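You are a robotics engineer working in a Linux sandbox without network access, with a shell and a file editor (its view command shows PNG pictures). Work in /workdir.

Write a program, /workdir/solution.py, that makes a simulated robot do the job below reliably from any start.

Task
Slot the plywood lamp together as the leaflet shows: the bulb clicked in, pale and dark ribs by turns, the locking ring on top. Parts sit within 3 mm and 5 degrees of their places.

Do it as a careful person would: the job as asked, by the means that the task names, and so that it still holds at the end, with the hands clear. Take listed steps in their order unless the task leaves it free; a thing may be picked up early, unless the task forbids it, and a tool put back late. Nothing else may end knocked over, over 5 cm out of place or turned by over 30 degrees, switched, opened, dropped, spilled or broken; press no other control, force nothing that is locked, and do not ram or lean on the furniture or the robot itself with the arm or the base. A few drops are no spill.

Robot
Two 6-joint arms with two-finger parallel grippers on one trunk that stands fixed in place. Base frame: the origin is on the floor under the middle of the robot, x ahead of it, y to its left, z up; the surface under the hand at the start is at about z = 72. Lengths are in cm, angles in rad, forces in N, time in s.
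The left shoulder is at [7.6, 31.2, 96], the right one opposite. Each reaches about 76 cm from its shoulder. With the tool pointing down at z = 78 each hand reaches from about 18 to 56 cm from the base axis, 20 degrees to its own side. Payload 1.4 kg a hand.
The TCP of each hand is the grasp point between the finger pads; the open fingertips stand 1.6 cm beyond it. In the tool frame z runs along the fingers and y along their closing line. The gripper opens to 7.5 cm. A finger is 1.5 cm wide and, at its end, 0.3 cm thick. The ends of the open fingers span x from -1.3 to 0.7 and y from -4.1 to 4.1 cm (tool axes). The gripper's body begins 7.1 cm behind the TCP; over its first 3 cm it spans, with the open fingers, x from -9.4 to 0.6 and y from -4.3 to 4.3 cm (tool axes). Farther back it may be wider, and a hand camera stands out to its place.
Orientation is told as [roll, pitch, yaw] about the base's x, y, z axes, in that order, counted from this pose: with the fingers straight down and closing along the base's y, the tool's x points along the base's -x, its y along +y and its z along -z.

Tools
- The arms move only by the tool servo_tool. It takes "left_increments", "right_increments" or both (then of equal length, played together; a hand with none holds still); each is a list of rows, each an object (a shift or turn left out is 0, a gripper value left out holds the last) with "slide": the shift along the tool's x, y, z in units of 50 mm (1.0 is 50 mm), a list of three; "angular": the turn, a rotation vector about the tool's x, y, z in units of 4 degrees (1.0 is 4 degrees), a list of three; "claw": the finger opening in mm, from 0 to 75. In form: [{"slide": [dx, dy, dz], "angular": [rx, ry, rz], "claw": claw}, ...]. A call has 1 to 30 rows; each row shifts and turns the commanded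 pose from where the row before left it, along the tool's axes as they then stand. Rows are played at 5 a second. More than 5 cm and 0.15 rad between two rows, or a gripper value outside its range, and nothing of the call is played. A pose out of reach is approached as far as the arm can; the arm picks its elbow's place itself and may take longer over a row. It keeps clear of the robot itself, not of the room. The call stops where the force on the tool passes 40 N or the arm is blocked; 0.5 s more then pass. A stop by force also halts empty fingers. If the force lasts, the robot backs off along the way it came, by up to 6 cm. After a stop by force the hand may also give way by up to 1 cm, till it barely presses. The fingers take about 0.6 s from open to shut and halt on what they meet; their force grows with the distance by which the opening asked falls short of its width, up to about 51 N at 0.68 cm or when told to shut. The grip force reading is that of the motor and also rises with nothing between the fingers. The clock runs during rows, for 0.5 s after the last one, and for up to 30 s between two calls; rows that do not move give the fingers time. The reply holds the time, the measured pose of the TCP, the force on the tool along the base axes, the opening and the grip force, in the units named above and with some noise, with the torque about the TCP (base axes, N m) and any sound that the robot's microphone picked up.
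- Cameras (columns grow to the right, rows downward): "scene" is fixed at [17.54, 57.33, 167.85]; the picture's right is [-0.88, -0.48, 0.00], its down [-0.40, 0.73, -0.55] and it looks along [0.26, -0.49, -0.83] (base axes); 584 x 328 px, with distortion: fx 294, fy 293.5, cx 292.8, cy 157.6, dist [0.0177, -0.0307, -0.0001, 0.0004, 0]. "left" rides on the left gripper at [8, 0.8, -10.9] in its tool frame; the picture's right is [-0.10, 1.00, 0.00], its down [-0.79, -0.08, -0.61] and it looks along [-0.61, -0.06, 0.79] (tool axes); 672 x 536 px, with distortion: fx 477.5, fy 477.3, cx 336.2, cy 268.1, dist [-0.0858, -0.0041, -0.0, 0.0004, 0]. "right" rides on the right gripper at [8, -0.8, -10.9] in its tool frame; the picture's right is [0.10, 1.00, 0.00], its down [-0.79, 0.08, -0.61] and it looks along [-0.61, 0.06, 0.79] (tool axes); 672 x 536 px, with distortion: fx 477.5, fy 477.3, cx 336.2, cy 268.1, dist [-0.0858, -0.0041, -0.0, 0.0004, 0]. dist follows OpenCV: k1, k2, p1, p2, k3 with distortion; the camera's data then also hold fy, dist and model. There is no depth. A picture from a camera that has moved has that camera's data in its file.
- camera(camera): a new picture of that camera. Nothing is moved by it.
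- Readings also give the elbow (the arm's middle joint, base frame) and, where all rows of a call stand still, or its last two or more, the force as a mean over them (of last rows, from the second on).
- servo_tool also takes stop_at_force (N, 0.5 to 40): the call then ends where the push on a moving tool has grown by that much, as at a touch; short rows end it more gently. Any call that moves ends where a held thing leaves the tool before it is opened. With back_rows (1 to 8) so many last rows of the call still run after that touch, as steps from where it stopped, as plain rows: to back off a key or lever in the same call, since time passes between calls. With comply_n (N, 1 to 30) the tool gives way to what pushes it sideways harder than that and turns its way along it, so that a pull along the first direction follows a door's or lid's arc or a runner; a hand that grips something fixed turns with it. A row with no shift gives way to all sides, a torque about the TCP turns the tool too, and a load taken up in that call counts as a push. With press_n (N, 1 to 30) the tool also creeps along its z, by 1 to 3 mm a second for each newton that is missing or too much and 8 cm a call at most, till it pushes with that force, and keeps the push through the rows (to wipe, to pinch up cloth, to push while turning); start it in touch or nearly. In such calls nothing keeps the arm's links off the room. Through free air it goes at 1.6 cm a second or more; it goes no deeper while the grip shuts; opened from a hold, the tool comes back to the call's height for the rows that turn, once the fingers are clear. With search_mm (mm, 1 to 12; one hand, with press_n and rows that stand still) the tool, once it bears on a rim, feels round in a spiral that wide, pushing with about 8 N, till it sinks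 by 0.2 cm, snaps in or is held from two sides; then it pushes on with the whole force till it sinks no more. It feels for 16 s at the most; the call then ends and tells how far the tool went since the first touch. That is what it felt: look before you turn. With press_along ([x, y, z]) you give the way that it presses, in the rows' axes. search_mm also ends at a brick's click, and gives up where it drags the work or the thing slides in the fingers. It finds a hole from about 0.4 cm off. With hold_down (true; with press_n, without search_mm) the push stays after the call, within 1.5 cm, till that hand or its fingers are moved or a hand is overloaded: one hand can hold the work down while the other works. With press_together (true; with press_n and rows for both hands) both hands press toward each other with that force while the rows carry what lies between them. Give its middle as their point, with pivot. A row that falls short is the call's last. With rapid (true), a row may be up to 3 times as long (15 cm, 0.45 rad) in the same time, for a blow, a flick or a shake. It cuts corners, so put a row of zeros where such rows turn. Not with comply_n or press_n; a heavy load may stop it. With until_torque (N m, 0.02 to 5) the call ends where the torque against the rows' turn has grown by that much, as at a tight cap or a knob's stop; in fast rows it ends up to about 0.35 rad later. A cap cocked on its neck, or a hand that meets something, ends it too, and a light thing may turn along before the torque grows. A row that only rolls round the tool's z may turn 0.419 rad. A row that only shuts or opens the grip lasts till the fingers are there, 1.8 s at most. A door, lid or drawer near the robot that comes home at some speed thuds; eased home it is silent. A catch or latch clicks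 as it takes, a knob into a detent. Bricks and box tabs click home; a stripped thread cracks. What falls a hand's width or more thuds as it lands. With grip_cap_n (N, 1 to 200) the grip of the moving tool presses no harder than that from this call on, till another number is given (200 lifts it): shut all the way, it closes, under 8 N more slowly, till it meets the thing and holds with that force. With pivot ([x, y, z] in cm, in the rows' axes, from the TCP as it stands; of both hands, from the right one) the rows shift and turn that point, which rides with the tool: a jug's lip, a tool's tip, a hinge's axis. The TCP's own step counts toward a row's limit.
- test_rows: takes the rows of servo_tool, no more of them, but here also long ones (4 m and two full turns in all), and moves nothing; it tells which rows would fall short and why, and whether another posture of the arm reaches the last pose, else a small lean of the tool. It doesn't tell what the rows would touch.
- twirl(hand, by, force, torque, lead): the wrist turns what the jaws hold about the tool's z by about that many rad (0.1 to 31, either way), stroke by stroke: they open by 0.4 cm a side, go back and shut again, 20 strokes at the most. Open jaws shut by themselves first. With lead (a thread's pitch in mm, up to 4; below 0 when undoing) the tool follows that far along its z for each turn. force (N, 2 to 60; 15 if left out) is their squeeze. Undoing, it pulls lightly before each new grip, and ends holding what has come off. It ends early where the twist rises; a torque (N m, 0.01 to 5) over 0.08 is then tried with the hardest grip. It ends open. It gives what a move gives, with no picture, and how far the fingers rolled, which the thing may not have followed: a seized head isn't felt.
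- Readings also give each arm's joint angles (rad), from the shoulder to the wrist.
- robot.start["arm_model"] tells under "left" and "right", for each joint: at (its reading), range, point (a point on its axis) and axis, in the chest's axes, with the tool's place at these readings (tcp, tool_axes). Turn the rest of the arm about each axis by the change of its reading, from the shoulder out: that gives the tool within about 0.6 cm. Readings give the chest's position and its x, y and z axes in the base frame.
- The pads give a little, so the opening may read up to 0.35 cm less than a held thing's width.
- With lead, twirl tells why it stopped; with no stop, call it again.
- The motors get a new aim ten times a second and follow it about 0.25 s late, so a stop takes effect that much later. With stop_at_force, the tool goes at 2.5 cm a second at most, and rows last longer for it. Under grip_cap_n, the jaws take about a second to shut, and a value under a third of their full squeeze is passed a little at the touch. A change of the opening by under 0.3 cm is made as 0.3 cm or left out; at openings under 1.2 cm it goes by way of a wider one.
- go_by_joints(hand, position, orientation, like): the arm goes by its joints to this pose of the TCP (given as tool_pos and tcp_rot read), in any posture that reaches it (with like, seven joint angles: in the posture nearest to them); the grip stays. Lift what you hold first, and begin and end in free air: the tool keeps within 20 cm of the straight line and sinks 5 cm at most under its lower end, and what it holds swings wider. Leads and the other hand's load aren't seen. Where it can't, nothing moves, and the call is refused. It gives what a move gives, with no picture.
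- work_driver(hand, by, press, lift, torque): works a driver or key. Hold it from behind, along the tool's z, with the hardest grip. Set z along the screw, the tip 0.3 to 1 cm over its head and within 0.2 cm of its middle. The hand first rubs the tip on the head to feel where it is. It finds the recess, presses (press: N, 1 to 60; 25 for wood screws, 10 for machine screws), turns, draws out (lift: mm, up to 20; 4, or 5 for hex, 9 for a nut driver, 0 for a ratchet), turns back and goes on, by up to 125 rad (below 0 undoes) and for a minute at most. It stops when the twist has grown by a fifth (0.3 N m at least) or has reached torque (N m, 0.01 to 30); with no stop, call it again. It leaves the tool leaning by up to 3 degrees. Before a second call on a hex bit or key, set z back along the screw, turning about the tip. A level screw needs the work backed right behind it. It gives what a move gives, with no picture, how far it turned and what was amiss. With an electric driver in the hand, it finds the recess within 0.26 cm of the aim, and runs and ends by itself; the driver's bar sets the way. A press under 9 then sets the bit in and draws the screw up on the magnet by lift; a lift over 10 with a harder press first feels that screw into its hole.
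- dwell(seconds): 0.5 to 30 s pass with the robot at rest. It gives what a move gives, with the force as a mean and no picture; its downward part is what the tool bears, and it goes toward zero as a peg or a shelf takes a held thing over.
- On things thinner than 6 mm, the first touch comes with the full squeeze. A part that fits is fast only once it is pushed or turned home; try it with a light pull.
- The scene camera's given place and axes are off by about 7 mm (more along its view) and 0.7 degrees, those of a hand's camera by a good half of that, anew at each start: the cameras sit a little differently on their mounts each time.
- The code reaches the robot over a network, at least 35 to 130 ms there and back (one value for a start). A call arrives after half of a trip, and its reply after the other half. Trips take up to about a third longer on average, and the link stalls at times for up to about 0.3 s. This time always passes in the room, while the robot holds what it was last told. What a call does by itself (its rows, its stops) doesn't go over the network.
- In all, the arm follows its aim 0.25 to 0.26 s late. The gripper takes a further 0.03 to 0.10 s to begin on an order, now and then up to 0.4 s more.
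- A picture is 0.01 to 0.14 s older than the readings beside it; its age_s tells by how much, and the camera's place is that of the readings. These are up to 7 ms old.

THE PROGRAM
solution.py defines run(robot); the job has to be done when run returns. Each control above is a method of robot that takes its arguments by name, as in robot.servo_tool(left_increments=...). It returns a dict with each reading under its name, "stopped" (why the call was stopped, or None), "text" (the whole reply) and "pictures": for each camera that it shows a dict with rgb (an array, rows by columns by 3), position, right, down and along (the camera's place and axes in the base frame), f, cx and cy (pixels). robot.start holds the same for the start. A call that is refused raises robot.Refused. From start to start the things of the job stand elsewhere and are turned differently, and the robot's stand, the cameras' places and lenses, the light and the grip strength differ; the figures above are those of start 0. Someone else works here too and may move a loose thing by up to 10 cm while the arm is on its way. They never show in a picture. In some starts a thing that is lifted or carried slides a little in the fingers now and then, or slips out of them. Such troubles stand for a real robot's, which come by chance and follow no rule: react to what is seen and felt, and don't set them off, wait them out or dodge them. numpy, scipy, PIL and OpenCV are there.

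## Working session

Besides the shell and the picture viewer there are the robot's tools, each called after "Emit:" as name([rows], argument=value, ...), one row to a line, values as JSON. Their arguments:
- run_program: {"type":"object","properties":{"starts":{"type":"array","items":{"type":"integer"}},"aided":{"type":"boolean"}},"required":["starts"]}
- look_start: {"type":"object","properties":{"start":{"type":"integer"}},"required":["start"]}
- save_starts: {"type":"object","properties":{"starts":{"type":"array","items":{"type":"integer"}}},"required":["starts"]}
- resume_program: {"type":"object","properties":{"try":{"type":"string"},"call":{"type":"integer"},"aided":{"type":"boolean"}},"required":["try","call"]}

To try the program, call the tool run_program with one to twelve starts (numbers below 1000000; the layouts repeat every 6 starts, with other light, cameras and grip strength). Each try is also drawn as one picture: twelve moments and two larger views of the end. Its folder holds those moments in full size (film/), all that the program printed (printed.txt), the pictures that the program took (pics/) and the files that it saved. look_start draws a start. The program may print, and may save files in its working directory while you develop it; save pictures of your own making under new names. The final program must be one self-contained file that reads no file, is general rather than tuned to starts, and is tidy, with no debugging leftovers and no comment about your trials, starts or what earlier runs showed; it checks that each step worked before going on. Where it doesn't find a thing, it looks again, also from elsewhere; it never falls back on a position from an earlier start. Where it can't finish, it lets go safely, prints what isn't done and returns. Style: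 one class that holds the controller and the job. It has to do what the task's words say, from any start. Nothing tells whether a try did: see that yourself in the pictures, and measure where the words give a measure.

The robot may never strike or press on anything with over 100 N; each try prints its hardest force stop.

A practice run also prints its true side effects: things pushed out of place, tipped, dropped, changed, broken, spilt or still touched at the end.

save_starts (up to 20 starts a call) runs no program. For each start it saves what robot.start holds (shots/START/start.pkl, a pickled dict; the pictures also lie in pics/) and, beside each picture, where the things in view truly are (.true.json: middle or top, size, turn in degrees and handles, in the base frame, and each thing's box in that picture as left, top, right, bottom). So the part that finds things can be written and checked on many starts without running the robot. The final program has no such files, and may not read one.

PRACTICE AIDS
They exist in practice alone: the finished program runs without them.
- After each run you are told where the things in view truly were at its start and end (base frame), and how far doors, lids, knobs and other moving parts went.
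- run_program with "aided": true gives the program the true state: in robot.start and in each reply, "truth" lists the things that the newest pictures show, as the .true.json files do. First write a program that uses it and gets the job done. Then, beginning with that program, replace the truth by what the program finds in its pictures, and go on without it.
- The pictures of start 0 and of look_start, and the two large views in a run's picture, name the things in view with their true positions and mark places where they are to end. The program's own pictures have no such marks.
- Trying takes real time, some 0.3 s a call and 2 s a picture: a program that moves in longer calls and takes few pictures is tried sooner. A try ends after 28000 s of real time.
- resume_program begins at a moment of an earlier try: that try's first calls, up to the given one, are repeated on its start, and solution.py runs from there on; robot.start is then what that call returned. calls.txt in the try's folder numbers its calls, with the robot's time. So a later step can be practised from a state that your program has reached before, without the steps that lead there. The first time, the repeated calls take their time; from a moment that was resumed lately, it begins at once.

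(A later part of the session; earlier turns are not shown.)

Emit:
run_program(starts=[73,74,75,76,77,78,79,80,81,82,83,84])

```text
start 73: the program ran to its end; ended at 1065 s after 778 calls; force stops 0; side effects: none; picture: runs/037_start73/film.png
truly, at the start (base frame, cm): lamp foot middle [42.8, -1.0, 73.2], turned -86.0 degrees; diffuser tube middle [62.9, -3.7, 80.0], turned -103.0 degrees; notched wheel middle [34.7, -29.8, 73.7], turned -59.0 degrees; pale rib middle [53.6, 30.5, 81.9], turned -156.0 degrees; pale rib middle [55.1, 27.2, 81.9], turned -156.0 degrees; pale rib middle [56.6, 23.9, 81.9], turned -156.0 degrees; pale rib middle [58.1, 20.7, 81.9], turned -156.0 degrees; pale rib middle [59.6, 17.4, 81.9], turned -156.0 degrees; pale rib middle [61.0, 14.1, 81.9], turned -156.0 degrees; dark rib middle [51.0, -25.6, 81.9], turned -179.0 degrees; dark rib middle [51.1, -29.2, 81.9], turned -179.0 degrees; dark rib middle [51.2, -32.8, 81.9], turned -179.0 degrees; dark rib middle [51.3, -36.4, 81.9], turned -179.0 degrees; dark rib middle [51.4, -40.0, 81.9], turned -179.0 degrees; dark rib middle [51.5, -43.6, 81.9], turned -179.0 degrees; locking ring middle [37.2, 22.1, 73.3], turned -102.0 degrees
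truly, at the end (base frame, cm): lamp foot middle [44.0, -1.3, 73.2], turned -88.0 degrees; diffuser tube middle [44.0, -1.3, 81.0], turned -106.0 degrees; notched wheel middle [44.0, -1.4, 89.9], turned -30.0 degrees; pale rib middle [43.9, 6.4, 82.5], turned 91.0 degrees; pale rib middle [50.6, 2.6, 82.5], turned 31.0 degrees; pale rib middle [50.8, -5.1, 82.5], turned -28.0 degrees; pale rib middle [44.1, -9.1, 82.5], turned -89.0 degrees; pale rib middle [37.4, -5.3, 82.5], turned -149.0 degrees; pale rib middle [37.2, 2.4, 82.5], turned 151.0 degrees; dark rib middle [36.3, -1.5, 82.5], turned -179.0 degrees; dark rib middle [40.0, 5.3, 82.5], turned 121.0 degrees; dark rib middle [47.7, 5.4, 82.5], turned 61.0 degrees; dark rib middle [51.7, -1.2, 82.5], turned 1.0 degrees; dark rib middle [48.0, -8.0, 82.5], turned -59.0 degrees; dark rib middle [40.3, -8.1, 82.5], turned -118.0 degrees; locking ring middle [44.1, -1.3, 90.5], turned -69.0 degrees
The lamp is built.

start 74: the program ran to its end; ended at 1078 s after 790 calls; force stops 0; side effects: none; picture: runs/037_start74/film.png
truly, at the start (base frame, cm): lamp foot middle [43.5, -2.8, 73.2], turned -83.0 degrees; diffuser tube middle [58.9, -13.8, 80.0], turned -105.0 degrees; notched wheel middle [37.0, -30.2, 73.7], turned -76.0 degrees; pale rib middle [52.9, 31.2, 81.9], turned -161.0 degrees; pale rib middle [54.1, 27.8, 81.9], turned -161.0 degrees; pale rib middle [55.3, 24.4, 81.9], turned -161.0 degrees; pale rib middle [56.5, 20.9, 81.9], turned -161.0 degrees; pale rib middle [57.6, 17.5, 81.9], turned -161.0 degrees; pale rib middle [58.8, 14.1, 81.9], turned -161.0 degrees; dark rib middle [50.6, -27.1, 81.9], turned -162.0 degrees; dark rib middle [51.7, -30.5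, 81.9], turned -162.0 degrees; dark rib middle [52.8, -33.9, 81.9], turned -162.0 degrees; dark rib middle [53.9, -37.3, 81.9], turned -162.0 degrees; dark rib middle [55.0, -40.8, 81.9], turned -162.0 degrees; dark rib middle [56.1, -44.2, 81.9], turned -162.0 degrees; locking ring middle [37.5, 23.8, 73.3], turned -94.0 degrees
truly, at the end (base frame, cm): lamp foot middle [44.7, -3.4, 73.2], turned -85.0 degrees; diffuser tube middle [44.7, -3.4, 81.0], turned -102.0 degrees; notched wheel middle [44.7, -3.4, 89.9], turned -57.0 degrees; pale rib middle [44.1, 4.3, 82.5], turned 94.0 degrees; pale rib middle [51.1, 0.9, 82.5], turned 34.0 degrees; pale rib middle [51.6, -6.8, 82.5], turned -26.0 degrees; pale rib middle [45.2, -11.1, 82.5], turned -86.0 degrees; pale rib middle [38.3, -7.7, 82.5], turned -146.0 degrees; pale rib middle [37.7, 0.0, 82.4], turned 154.0 degrees; dark rib middle [37.0, -4.0, 82.4], turned -176.0 degrees; dark rib middle [40.3, 3.0, 82.4], turned 124.0 degrees; dark rib middle [48.1, 3.5, 82.5], turned 64.0 degrees; dark rib middle [52.4, -2.9, 82.5], turned 4.0 degrees; dark rib middle [49.0, -9.8, 82.5], turned -56.0 degrees; dark rib middle [41.3, -10.4, 82.5], turned -115.0 degrees; locking ring middle [44.7, -3.3, 90.5], turned -26.0 degrees
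The lamp is built.

start 75: the program ran to its end; ended at 1070 s after 798 calls; force stops 0; side effects: none; picture: runs/037_start75/film.png
truly, at the start (base frame, cm): lamp foot middle [39.6, -4.5, 73.2], turned -92.0 degrees; diffuser tube middle [56.6, -9.0, 80.0], turned -60.0 degrees; notched wheel middle [37.9, -30.1, 73.7], turned -91.0 degrees; pale rib middle [53.7, 33.8, 81.9], turned 175.0 degrees; pale rib middle [53.5, 30.3, 81.9], turned 175.0 degrees; pale rib middle [53.2, 26.7, 81.9], turned 175.0 degrees; pale rib middle [52.9, 23.1, 81.9], turned 175.0 degrees; pale rib middle [52.6, 19.5, 81.9], turned 175.0 degrees; pale rib middle [52.3, 15.9, 81.9], turned 175.0 degrees; dark rib middle [49.7, -20.3, 81.9], turned -175.0 degrees; dark rib middle [50.0, -23.9, 81.9], turned -175.0 degrees; dark rib middle [50.3, -27.5, 81.9], turned -175.0 degrees; dark rib middle [50.7, -31.1, 81.9], turned -175.0 degrees; dark rib middle [51.0, -34.7, 81.9], turned -175.0 degrees; dark rib middle [51.4, -38.2, 81.9], turned -175.0 degrees; locking ring middle [38.2, 24.6, 73.3], turned -91.0 degrees
truly, at the end (base frame, cm): lamp foot middle [41.0, -5.2, 73.2], turned -93.0 degrees; diffuser tube middle [41.0, -5.2, 81.0], turned -34.0 degrees; notched wheel middle [40.9, -5.2, 89.9], turned -64.0 degrees; pale rib middle [41.4, 2.6, 82.5], turned 87.0 degrees; pale rib middle [47.9, -1.8, 82.5], turned 27.0 degrees; pale rib middle [47.4, -9.4, 82.5], turned -32.0 degrees; pale rib middle [40.5, -12.9, 82.5], turned -93.0 degrees; pale rib middle [34.1, -8.7, 82.5], turned -153.0 degrees; pale rib middle [34.5, -1.0, 82.5], turned 147.0 degrees; dark rib middle [33.3, -4.7, 82.5], turned 177.0 degrees; dark rib middle [37.5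, 1.7, 82.5], turned 117.0 degrees; dark rib middle [45.2, 1.3, 82.5], turned 57.0 degrees; dark rib middle [48.7, -5.6, 82.5], turned -3.0 degrees; dark rib middle [44.4, -12.1, 82.5], turned -63.0 degrees; dark rib middle [36.7, -11.7, 82.5], turned -122.0 degrees; locking ring middle [41.0, -5.1, 90.5], turned -65.0 degrees
The lamp is built.

start 76: the program ran to its end; ended at 1063 s after 780 calls; force stops 0; side effects: none; picture: runs/037_start76/film.png
truly, at the start (base frame, cm): lamp foot middle [43.3, -3.1, 73.2], turned -104.0 degrees; diffuser tube middle [61.4, -14.8, 80.0], turned -124.0 degrees; notched wheel middle [35.2, -29.4, 73.7], turned -87.0 degrees; pale rib middle [52.7, 33.1, 81.9], turned -171.0 degrees; pale rib middle [53.3, 29.6, 81.9], turned -171.0 degrees; pale rib middle [53.8, 26.0, 81.9], turned -171.0 degrees; pale rib middle [54.4, 22.5, 81.9], turned -171.0 degrees; pale rib middle [55.0, 18.9, 81.9], turned -171.0 degrees; pale rib middle [55.6, 15.4, 81.9], turned -171.0 degrees; dark rib middle [50.1, -24.8, 81.9], turned -177.0 degrees; dark rib middle [50.3, -28.4, 81.9], turned -177.0 degrees; dark rib middle [50.5, -32.0, 81.9], turned -177.0 degrees; dark rib middle [50.6, -35.6, 81.9], turned -177.0 degrees; dark rib middle [50.8, -39.1, 81.9], turned -177.0 degrees; dark rib middle [51.0, -42.7, 81.9], turned -177.0 degrees; locking ring middle [35.8, 20.5, 73.3], turned -83.0 degrees
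truly, at the end (base frame, cm): lamp foot middle [44.9, -4.3, 73.2], turned -108.0 degrees; diffuser tube middle [44.9, -4.3, 81.0], turned -85.0 degrees; notched wheel middle [44.9, -4.3, 89.9], turned -50.0 degrees; pale rib middle [47.4, 3.0, 82.5], turned 71.0 degrees; pale rib middle [52.5, -2.9, 82.5], turned 11.0 degrees; pale rib middle [49.9, -10.2, 82.5], turned -49.0 degrees; pale rib middle [42.4, -11.6, 82.5], turned -109.0 degrees; pale rib middle [37.3, -5.8, 82.5], turned -169.0 degrees; pale rib middle [39.8, 1.6, 82.5], turned 131.0 degrees; dark rib middle [37.6, -1.8, 82.5], turned 161.0 degrees; dark rib middle [43.4, 3.3, 82.5], turned 101.0 degrees; dark rib middle [50.8, 0.8, 82.5], turned 41.0 degrees; dark rib middle [52.2, -6.8, 82.5], turned -19.0 degrees; dark rib middle [46.4, -11.9, 82.5], turned -79.0 degrees; dark rib middle [39.1, -9.4, 82.5], turned -138.0 degrees; locking ring middle [45.0, -4.2, 90.5], turned -11.0 degrees
The lamp is built.

start 77: the program ran to its end; ended at 1074 s after 808 calls; force stops 0; side effects: none; picture: runs/037_start77/film.png
truly, at the start (base frame, cm): lamp foot middle [41.2, -2.1, 73.2], turned -101.0 degrees; diffuser tube middle [59.6, -2.8, 80.0], turned -73.0 degrees; notched wheel middle [38.5, -34.1, 73.7], turned -84.0 degrees; pale rib middle [54.3, 34.9, 81.9], turned -179.0 degrees; pale rib middle [54.4, 31.3, 81.9], turned -179.0 degrees; pale rib middle [54.5, 27.7, 81.9], turned -179.0 degrees; pale rib middle [54.6, 24.1, 81.9], turned -179.0 degrees; pale rib middle [54.7, 20.5, 81.9], turned -179.0 degrees; pale rib middle [54.8, 16.9, 81.9], turned -179.0 degrees; dark rib middle [50.0, -24.3, 81.9], turned -180.0 degrees; dark rib middle [50.0,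 -27.9, 81.9], turned -180.0 degrees; dark rib middle [50.1, -31.5, 81.9], turned -180.0 degrees; dark rib middle [50.1, -35.1, 81.9], turned -180.0 degrees; dark rib middle [50.1, -38.7, 81.9], turned -180.0 degrees; dark rib middle [50.1, -42.3, 81.9], turned -180.0 degrees; locking ring middle [39.9, 22.3, 73.3], turned -78.0 degrees
truly, at the end (base frame, cm): lamp foot middle [43.0, -2.5, 73.2], turned -102.0 degrees; diffuser tube middle [43.0, -2.5, 81.0], turned -55.0 degrees; notched wheel middle [43.0, -2.5, 89.9], turned -43.0 degrees; pale rib middle [44.7, 5.0, 82.4], turned 78.0 degrees; pale rib middle [50.4, -0.2, 82.5], turned 18.0 degrees; pale rib middle [48.7, -7.7, 82.5], turned -42.0 degrees; pale rib middle [41.3, -10.1, 82.5], turned -102.0 degrees; pale rib middle [35.7, -4.8, 82.5], turned -162.0 degrees; pale rib middle [37.3, 2.7, 82.5], turned 137.0 degrees; dark rib middle [35.5, -0.8, 82.5], turned 167.0 degrees; dark rib middle [40.7, 4.9, 82.5], turned 107.0 degrees; dark rib middle [48.3, 3.1, 82.5], turned 47.0 degrees; dark rib middle [50.5, -4.2, 82.5], turned -12.0 degrees; dark rib middle [45.3, -9.9, 82.5], turned -72.0 degrees; dark rib middle [37.8, -8.2, 82.5], turned -132.0 degrees; locking ring middle [43.0, -2.4, 90.5], turned -43.0 degrees
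The lamp is built.

start 78: the program ran to its end; ended at 1073 s after 787 calls; force stops 0; side effects: none; picture: runs/037_start78/film.png
truly, at the start (base frame, cm): lamp foot middle [43.8, -4.6, 73.2], turned -92.0 degrees; diffuser tube middle [62.9, -6.5, 80.0], turned -101.0 degrees; notched wheel middle [36.1, -30.0, 73.7], turned -76.0 degrees; pale rib middle [56.8, 34.2, 81.9], turned 167.0 degrees; pale rib middle [56.0, 30.7, 81.9], turned 167.0 degrees; pale rib middle [55.1, 27.2, 81.9], turned 167.0 degrees; pale rib middle [54.3, 23.7, 81.9], turned 167.0 degrees; pale rib middle [53.5, 20.2, 81.9], turned 167.0 degrees; pale rib middle [52.7, 16.7, 81.9], turned 167.0 degrees; dark rib middle [51.6, -22.4, 81.9], turned -172.0 degrees; dark rib middle [52.1, -25.9, 81.9], turned -172.0 degrees; dark rib middle [52.7, -29.5, 81.9], turned -172.0 degrees; dark rib middle [53.2, -33.1, 81.9], turned -172.0 degrees; dark rib middle [53.7, -36.6, 81.9], turned -172.0 degrees; dark rib middle [54.2, -40.2, 81.9], turned -172.0 degrees; locking ring middle [34.5, 20.8, 73.3], turned -83.0 degrees
truly, at the end (base frame, cm): lamp foot middle [45.2, -5.6, 73.2], turned -96.0 degrees; diffuser tube middle [45.2, -5.6, 81.0], turned -108.0 degrees; notched wheel middle [45.1, -5.6, 89.9], turned -37.0 degrees; pale rib middle [46.0, 2.1, 82.4], turned 83.0 degrees; pale rib middle [52.3, -2.5, 82.4], turned 23.0 degrees; pale rib middle [51.3, -10.2, 82.5], turned -37.0 degrees; pale rib middle [44.3, -13.3, 82.5], turned -97.0 degrees; pale rib middle [38.1, -8.6, 82.5], turned -157.0 degrees; pale rib middle [39.0, -1.0, 82.4], turned 143.0 degrees; dark rib middle [37.5, -4.7, 82.4], turned 173.0 degrees; dark rib middle [42.1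, 1.5, 82.4], turned 113.0 degrees; dark rib middle [49.8, 0.6, 82.5], turned 53.0 degrees; dark rib middle [52.8, -6.5, 82.5], turned -7.0 degrees; dark rib middle [48.2, -12.7, 82.5], turned -67.0 degrees; dark rib middle [40.6, -11.8, 82.5], turned -125.0 degrees; locking ring middle [45.2, -5.6, 90.5], turned -25.0 degrees
The lamp is built.

start 79: the program ran to its end; ended at 1045 s after 784 calls; force stops 0; side effects: none; picture: runs/037_start79/film.png
truly, at the start (base frame, cm): lamp foot middle [42.8, -1.0, 73.2], turned -86.0 degrees; diffuser tube middle [62.9, -3.8, 80.0], turned -103.0 degrees; notched wheel middle [34.6, -29.9, 73.7], turned -59.0 degrees; pale rib middle [53.6, 30.5, 81.9], turned -156.0 degrees; pale rib middle [55.1, 27.2, 81.9], turned -156.0 degrees; pale rib middle [56.6, 23.9, 81.9], turned -156.0 degrees; pale rib middle [58.1, 20.6, 81.9], turned -156.0 degrees; pale rib middle [59.6, 17.4, 81.9], turned -156.0 degrees; pale rib middle [61.0, 14.1, 81.9], turned -156.0 degrees; dark rib middle [51.0, -25.6, 81.9], turned -179.0 degrees; dark rib middle [51.1, -29.2, 81.9], turned -179.0 degrees; dark rib middle [51.2, -32.8, 81.9], turned -179.0 degrees; dark rib middle [51.3, -36.4, 81.9], turned -179.0 degrees; dark rib middle [51.3, -40.0, 81.9], turned -179.0 degrees; dark rib middle [51.4, -43.6, 81.9], turned -179.0 degrees; locking ring middle [37.2, 22.1, 73.3], turned -102.0 degrees
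truly, at the end (base frame, cm): lamp foot middle [43.8, -1.5, 73.2], turned -87.0 degrees; diffuser tube middle [43.8, -1.4, 81.0], turned -105.0 degrees; notched wheel middle [43.8, -1.5, 89.9], turned -29.0 degrees; pale rib middle [43.5, 6.3, 82.5], turned 92.0 degrees; pale rib middle [50.3, 2.6, 82.5], turned 32.0 degrees; pale rib middle [50.6, -5.1, 82.5], turned -28.0 degrees; pale rib middle [44.0, -9.2, 82.5], turned -87.0 degrees; pale rib middle [37.2, -5.6, 82.5], turned -148.0 degrees; pale rib middle [37.0, 2.2, 82.5], turned 152.0 degrees; dark rib middle [36.1, -1.7, 82.5], turned -178.0 degrees; dark rib middle [39.7, 5.1, 82.5], turned 122.0 degrees; dark rib middle [47.4, 5.4, 82.5], turned 62.0 degrees; dark rib middle [51.5, -1.2, 82.5], turned 3.0 degrees; dark rib middle [47.9, -8.0, 82.5], turned -58.0 degrees; dark rib middle [40.2, -8.3, 82.5], turned -116.0 degrees; locking ring middle [43.9, -1.4, 90.5], turned -66.0 degrees
The lamp is built.

start 80: the program ran to its end; ended at 1076 s after 781 calls; force stops 0; side effects: none; picture: runs/037_start80/film.png
truly, at the start (base frame, cm): lamp foot middle [43.5, -2.8, 73.2], turned -83.0 degrees; diffuser tube middle [58.9, -13.8, 80.0], turned -105.0 degrees; notched wheel middle [37.0, -30.2, 73.7], turned -76.0 degrees; pale rib middle [52.9, 31.2, 81.9], turned -161.0 degrees; pale rib middle [54.1, 27.8, 81.9], turned -161.0 degrees; pale rib middle [55.3, 24.4, 81.9], turned -161.0 degrees; pale rib middle [56.5, 20.9, 81.9], turned -161.0 degrees; pale rib middle [57.6, 17.5, 81.9], turned -161.0 degrees; pale rib middle [58.8, 14.1, 81.9], turned -161.0 degrees; dark rib middle [50.6, -27.1, 81.9], turned -162.0 degrees; dark rib middle [51.7, -30.5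, 81.9], turned -162.0 degrees; dark rib middle [52.8, -33.9, 81.9], turned -162.0 degrees; dark rib middle [53.9, -37.3, 81.9], turned -162.0 degrees; dark rib middle [55.0, -40.8, 81.9], turned -162.0 degrees; dark rib middle [56.1, -44.2, 81.9], turned -162.0 degrees; locking ring middle [37.5, 23.8, 73.3], turned -94.0 degrees
truly, at the end (base frame, cm): lamp foot middle [44.6, -3.5, 73.2], turned -86.0 degrees; diffuser tube middle [44.6, -3.5, 81.0], turned -106.0 degrees; notched wheel middle [44.6, -3.5, 89.9], turned -57.0 degrees; pale rib middle [44.1, 4.2, 82.5], turned 93.0 degrees; pale rib middle [51.1, 0.8, 82.5], turned 34.0 degrees; pale rib middle [51.5, -6.9, 82.5], turned -26.0 degrees; pale rib middle [45.1, -11.2, 82.5], turned -86.0 degrees; pale rib middle [38.2, -7.8, 82.5], turned -146.0 degrees; pale rib middle [37.7, -0.1, 82.5], turned 153.0 degrees; dark rib middle [36.9, -4.0, 82.5], turned -177.0 degrees; dark rib middle [40.3, 2.9, 82.5], turned 123.0 degrees; dark rib middle [48.1, 3.4, 82.5], turned 63.0 degrees; dark rib middle [52.3, -3.0, 82.5], turned 4.0 degrees; dark rib middle [48.9, -9.9, 82.5], turned -56.0 degrees; dark rib middle [41.2, -10.4, 82.5], turned -115.0 degrees; locking ring middle [44.7, -3.4, 90.5], turned -27.0 degrees
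The lamp is built.

start 81: the program ran to its end; ended at 1110 s after 818 calls; force stops 0; side effects: none; picture: runs/037_start81/film.png
truly, at the start (base frame, cm): lamp foot middle [39.6, -4.5, 73.2], turned -92.0 degrees; diffuser tube middle [56.6, -9.0, 80.0], turned -60.0 degrees; notched wheel middle [37.9, -30.1, 73.7], turned -91.0 degrees; pale rib middle [53.7, 33.8, 81.9], turned 175.0 degrees; pale rib middle [53.5, 30.3, 81.9], turned 175.0 degrees; pale rib middle [53.2, 26.7, 81.9], turned 175.0 degrees; pale rib middle [52.9, 23.1, 81.9], turned 175.0 degrees; pale rib middle [52.6, 19.5, 81.9], turned 175.0 degrees; pale rib middle [52.3, 15.9, 81.9], turned 175.0 degrees; dark rib middle [49.7, -20.3, 81.9], turned -175.0 degrees; dark rib middle [50.0, -23.9, 81.9], turned -175.0 degrees; dark rib middle [50.3, -27.5, 81.9], turned -175.0 degrees; dark rib middle [50.7, -31.1, 81.9], turned -175.0 degrees; dark rib middle [51.0, -34.7, 81.9], turned -175.0 degrees; dark rib middle [51.4, -38.2, 81.9], turned -175.0 degrees; locking ring middle [38.2, 24.6, 73.3], turned -91.0 degrees
truly, at the end (base frame, cm): lamp foot middle [40.8, -5.0, 73.2], turned -93.0 degrees; notched wheel middle [40.8, -5.0, 89.9], turned -64.0 degrees; pale rib middle [41.2, 2.7, 82.4], turned 87.0 degrees; pale rib middle [47.7, -1.5, 82.4], turned 27.0 degrees; pale rib middle [47.3, -9.2, 82.4], turned -33.0 degrees; pale rib middle [40.4, -12.7, 82.4], turned -93.0 degrees; pale rib middle [33.9, -8.5, 82.5], turned -153.0 degrees; pale rib middle [34.4, -0.8, 82.5], turned 146.0 degrees; dark rib middle [33.1, -4.6, 82.5], turned 177.0 degrees; dark rib middle [37.3, 1.9, 82.5], turned 117.0 degrees; dark rib middle [45.0, 1.4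, 82.4], turned 57.0 degrees; dark rib middle [48.5, -5.5, 82.5], turned -3.0 degrees; dark rib middle [44.3, -11.9, 82.4], turned -63.0 degrees; dark rib middle [36.6, -11.5, 82.5], turned -123.0 degrees; locking ring middle [40.9, -5.0, 90.5], turned -60.0 degrees; ring rest middle [38.1, 24.6, 72.5], turned -91.0 degrees
The lamp is built.

start 82: the program ran to its end; ended at 1019 s after 772 calls; force stops 0; side effects: none; picture: runs/037_start82/film.png
truly, at the start (base frame, cm): lamp foot middle [43.3, -3.1, 73.2], turned -104.0 degrees; diffuser tube middle [61.4, -14.8, 80.0], turned -124.0 degrees; notched wheel middle [35.2, -29.4, 73.7], turned -87.0 degrees; pale rib middle [52.7, 33.1, 81.9], turned -171.0 degrees; pale rib middle [53.3, 29.6, 81.9], turned -171.0 degrees; pale rib middle [53.8, 26.0, 81.9], turned -171.0 degrees; pale rib middle [54.4, 22.5, 81.9], turned -171.0 degrees; pale rib middle [55.0, 18.9, 81.9], turned -171.0 degrees; pale rib middle [55.6, 15.4, 81.9], turned -171.0 degrees; dark rib middle [50.1, -24.8, 81.9], turned -177.0 degrees; dark rib middle [50.3, -28.4, 81.9], turned -177.0 degrees; dark rib middle [50.5, -32.0, 81.9], turned -177.0 degrees; dark rib middle [50.6, -35.6, 81.9], turned -177.0 degrees; dark rib middle [50.8, -39.1, 81.9], turned -177.0 degrees; dark rib middle [51.0, -42.7, 81.9], turned -177.0 degrees; locking ring middle [35.8, 20.5, 73.3], turned -83.0 degrees
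truly, at the end (base frame, cm): lamp foot middle [44.7, -3.9, 73.2], turned -106.0 degrees; diffuser tube middle [44.7, -3.9, 81.0], turned -84.0 degrees; notched wheel middle [44.7, -3.9, 89.9], turned -47.0 degrees; pale rib middle [46.9, 3.5, 82.4], turned 73.0 degrees; pale rib middle [52.2, -2.1, 82.4], turned 13.0 degrees; pale rib middle [50.0, -9.5, 82.4], turned -47.0 degrees; pale rib middle [42.5, -11.3, 82.4], turned -107.0 degrees; pale rib middle [37.2, -5.7, 82.4], turned -167.0 degrees; pale rib middle [39.4, 1.7, 82.4], turned 133.0 degrees; dark rib middle [37.3, -1.7, 82.4], turned 163.0 degrees; dark rib middle [42.9, 3.6, 82.4], turned 103.0 degrees; dark rib middle [50.3, 1.4, 82.4], turned 43.0 degrees; dark rib middle [52.0, -6.2, 82.4], turned -17.0 degrees; dark rib middle [46.5, -11.5, 82.4], turned -77.0 degrees; dark rib middle [39.1, -9.2, 82.4], turned -136.0 degrees; locking ring middle [44.6, -3.9, 90.5], turned -36.0 degrees
The lamp is built.

start 83: the program ran to its end; ended at 1079 s after 812 calls; force stops 0; side effects: none; picture: runs/037_start83/film.png
truly, at the start (base frame, cm): lamp foot middle [41.2, -2.1, 73.2], turned -101.0 degrees; diffuser tube middle [59.6, -2.8, 80.0], turned -73.0 degrees; notched wheel middle [38.5, -34.1, 73.7], turned -84.0 degrees; pale rib middle [54.3, 34.9, 81.9], turned -179.0 degrees; pale rib middle [54.4, 31.3, 81.9], turned -179.0 degrees; pale rib middle [54.5, 27.7, 81.9], turned -179.0 degrees; pale rib middle [54.6, 24.1, 81.9], turned -179.0 degrees; pale rib middle [54.7, 20.5, 81.9], turned -179.0 degrees; pale rib middle [54.8, 16.9, 81.9], turned -179.0 degrees; dark rib middle [50.0, -24.3, 81.9], turned -180.0 degrees; dark rib middle [50.0, -27.9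, 81.9], turned -180.0 degrees; dark rib middle [50.1, -31.5, 81.9], turned -180.0 degrees; dark rib middle [50.1, -35.1, 81.9], turned -180.0 degrees; dark rib middle [50.1, -38.7, 81.9], turned -180.0 degrees; dark rib middle [50.1, -42.3, 81.9], turned -180.0 degrees; locking ring middle [39.9, 22.3, 73.3], turned -78.0 degrees
truly, at the end (base frame, cm): lamp foot middle [43.1, -2.4, 73.2], turned -103.0 degrees; diffuser tube middle [43.0, -2.4, 81.0], turned -58.0 degrees; notched wheel middle [43.1, -2.4, 89.9], turned -44.0 degrees; pale rib middle [44.8, 5.1, 82.4], turned 77.0 degrees; pale rib middle [50.4, -0.2, 82.4], turned 17.0 degrees; pale rib middle [48.7, -7.7, 82.4], turned -43.0 degrees; pale rib middle [41.3, -9.9, 82.4], turned -103.0 degrees; pale rib middle [35.7, -4.7, 82.4], turned -163.0 degrees; pale rib middle [37.4, 2.8, 82.4], turned 137.0 degrees; dark rib middle [35.5, -0.7, 82.4], turned 167.0 degrees; dark rib middle [40.8, 5.0, 82.4], turned 107.0 degrees; dark rib middle [48.3, 3.2, 82.5], turned 47.0 degrees; dark rib middle [50.6, -4.2, 82.4], turned -13.0 degrees; dark rib middle [45.3, -9.8, 82.4], turned -73.0 degrees; dark rib middle [37.8, -8.1, 82.4], turned -132.0 degrees; locking ring middle [43.0, -2.4, 90.5], turned -41.0 degrees
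The lamp is built.

start 84: the program ran to its end; ended at 1137 s after 824 calls; force stops 0; side effects: none; picture: runs/037_start84/film.png
truly, at the start (base frame, cm): lamp foot middle [43.8, -4.6, 73.2], turned -92.0 degrees; diffuser tube middle [62.9, -6.5, 80.0], turned -101.0 degrees; notched wheel middle [36.1, -30.0, 73.7], turned -76.0 degrees; pale rib middle [56.8, 34.2, 81.9], turned 167.0 degrees; pale rib middle [56.0, 30.7, 81.9], turned 167.0 degrees; pale rib middle [55.1, 27.2, 81.9], turned 167.0 degrees; pale rib middle [54.3, 23.7, 81.9], turned 167.0 degrees; pale rib middle [53.5, 20.2, 81.9], turned 167.0 degrees; pale rib middle [52.7, 16.7, 81.9], turned 167.0 degrees; dark rib middle [51.6, -22.4, 81.9], turned -172.0 degrees; dark rib middle [52.1, -25.9, 81.9], turned -172.0 degrees; dark rib middle [52.7, -29.5, 81.9], turned -172.0 degrees; dark rib middle [53.2, -33.1, 81.9], turned -172.0 degrees; dark rib middle [53.7, -36.6, 81.9], turned -172.0 degrees; dark rib middle [54.2, -40.2, 81.9], turned -172.0 degrees; locking ring middle [34.5, 20.8, 73.3], turned -83.0 degrees
truly, at the end (base frame, cm): lamp foot middle [44.9, -5.5, 73.2], turned -96.0 degrees; diffuser tube middle [44.9, -5.4, 81.0], turned -104.0 degrees; notched wheel middle [44.9, -5.5, 89.9], turned -36.0 degrees; pale rib middle [45.7, 2.2, 82.4], turned 84.0 degrees; pale rib middle [52.0, -2.3, 82.5], turned 24.0 degrees; pale rib middle [51.2, -10.0, 82.4], turned -36.0 degrees; pale rib middle [44.1, -13.2, 82.4], turned -96.0 degrees; pale rib middle [37.9, -8.6, 82.5], turned -156.0 degrees; pale rib middle [38.7, -0.9, 82.4], turned 144.0 degrees; dark rib middle [37.2, -4.7, 82.4], turned 174.0 degrees; dark rib middle [41.8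, 1.6, 82.4], turned 114.0 degrees; dark rib middle [49.5, 0.8, 82.5], turned 54.0 degrees; dark rib middle [52.6, -6.3, 82.4], turned -5.0 degrees; dark rib middle [48.1, -12.5, 82.4], turned -66.0 degrees; dark rib middle [40.4, -11.8, 82.4], turned -125.0 degrees; locking ring middle [44.9, -5.4, 90.5], turned -30.0 degrees
The lamp is built.
```

```bash
cd /workdir; f=$(ls runs/037_start81/pics/*.png | tail -1); echo $f; mkdir -p v; python3 -c "
from PIL import Image; Image.open('$f').rotate(180).save('v/end81.png')"; md5sum solution.py runs/037_start81/solution.py
```

```text
runs/037_start81/pics/871_right.png
546e04e6b7bf7bdc5135320f54c94884  solution.py
546e04e6b7bf7bdc5135320f54c94884  runs/037_start81/solution.py
```

View /workdir/v/end81.png

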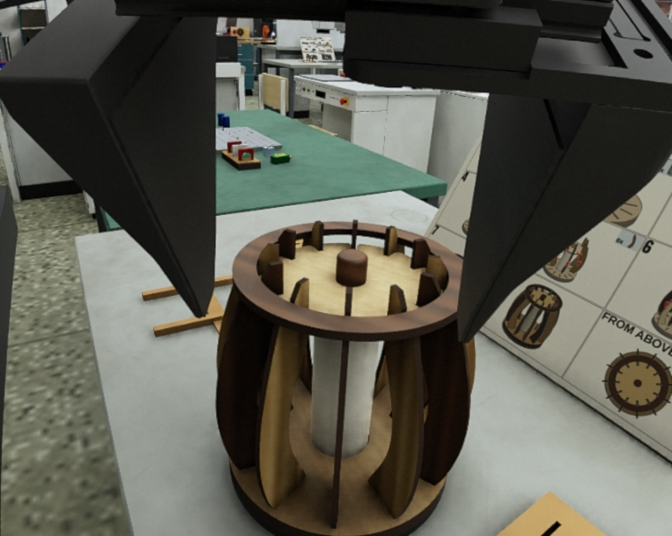

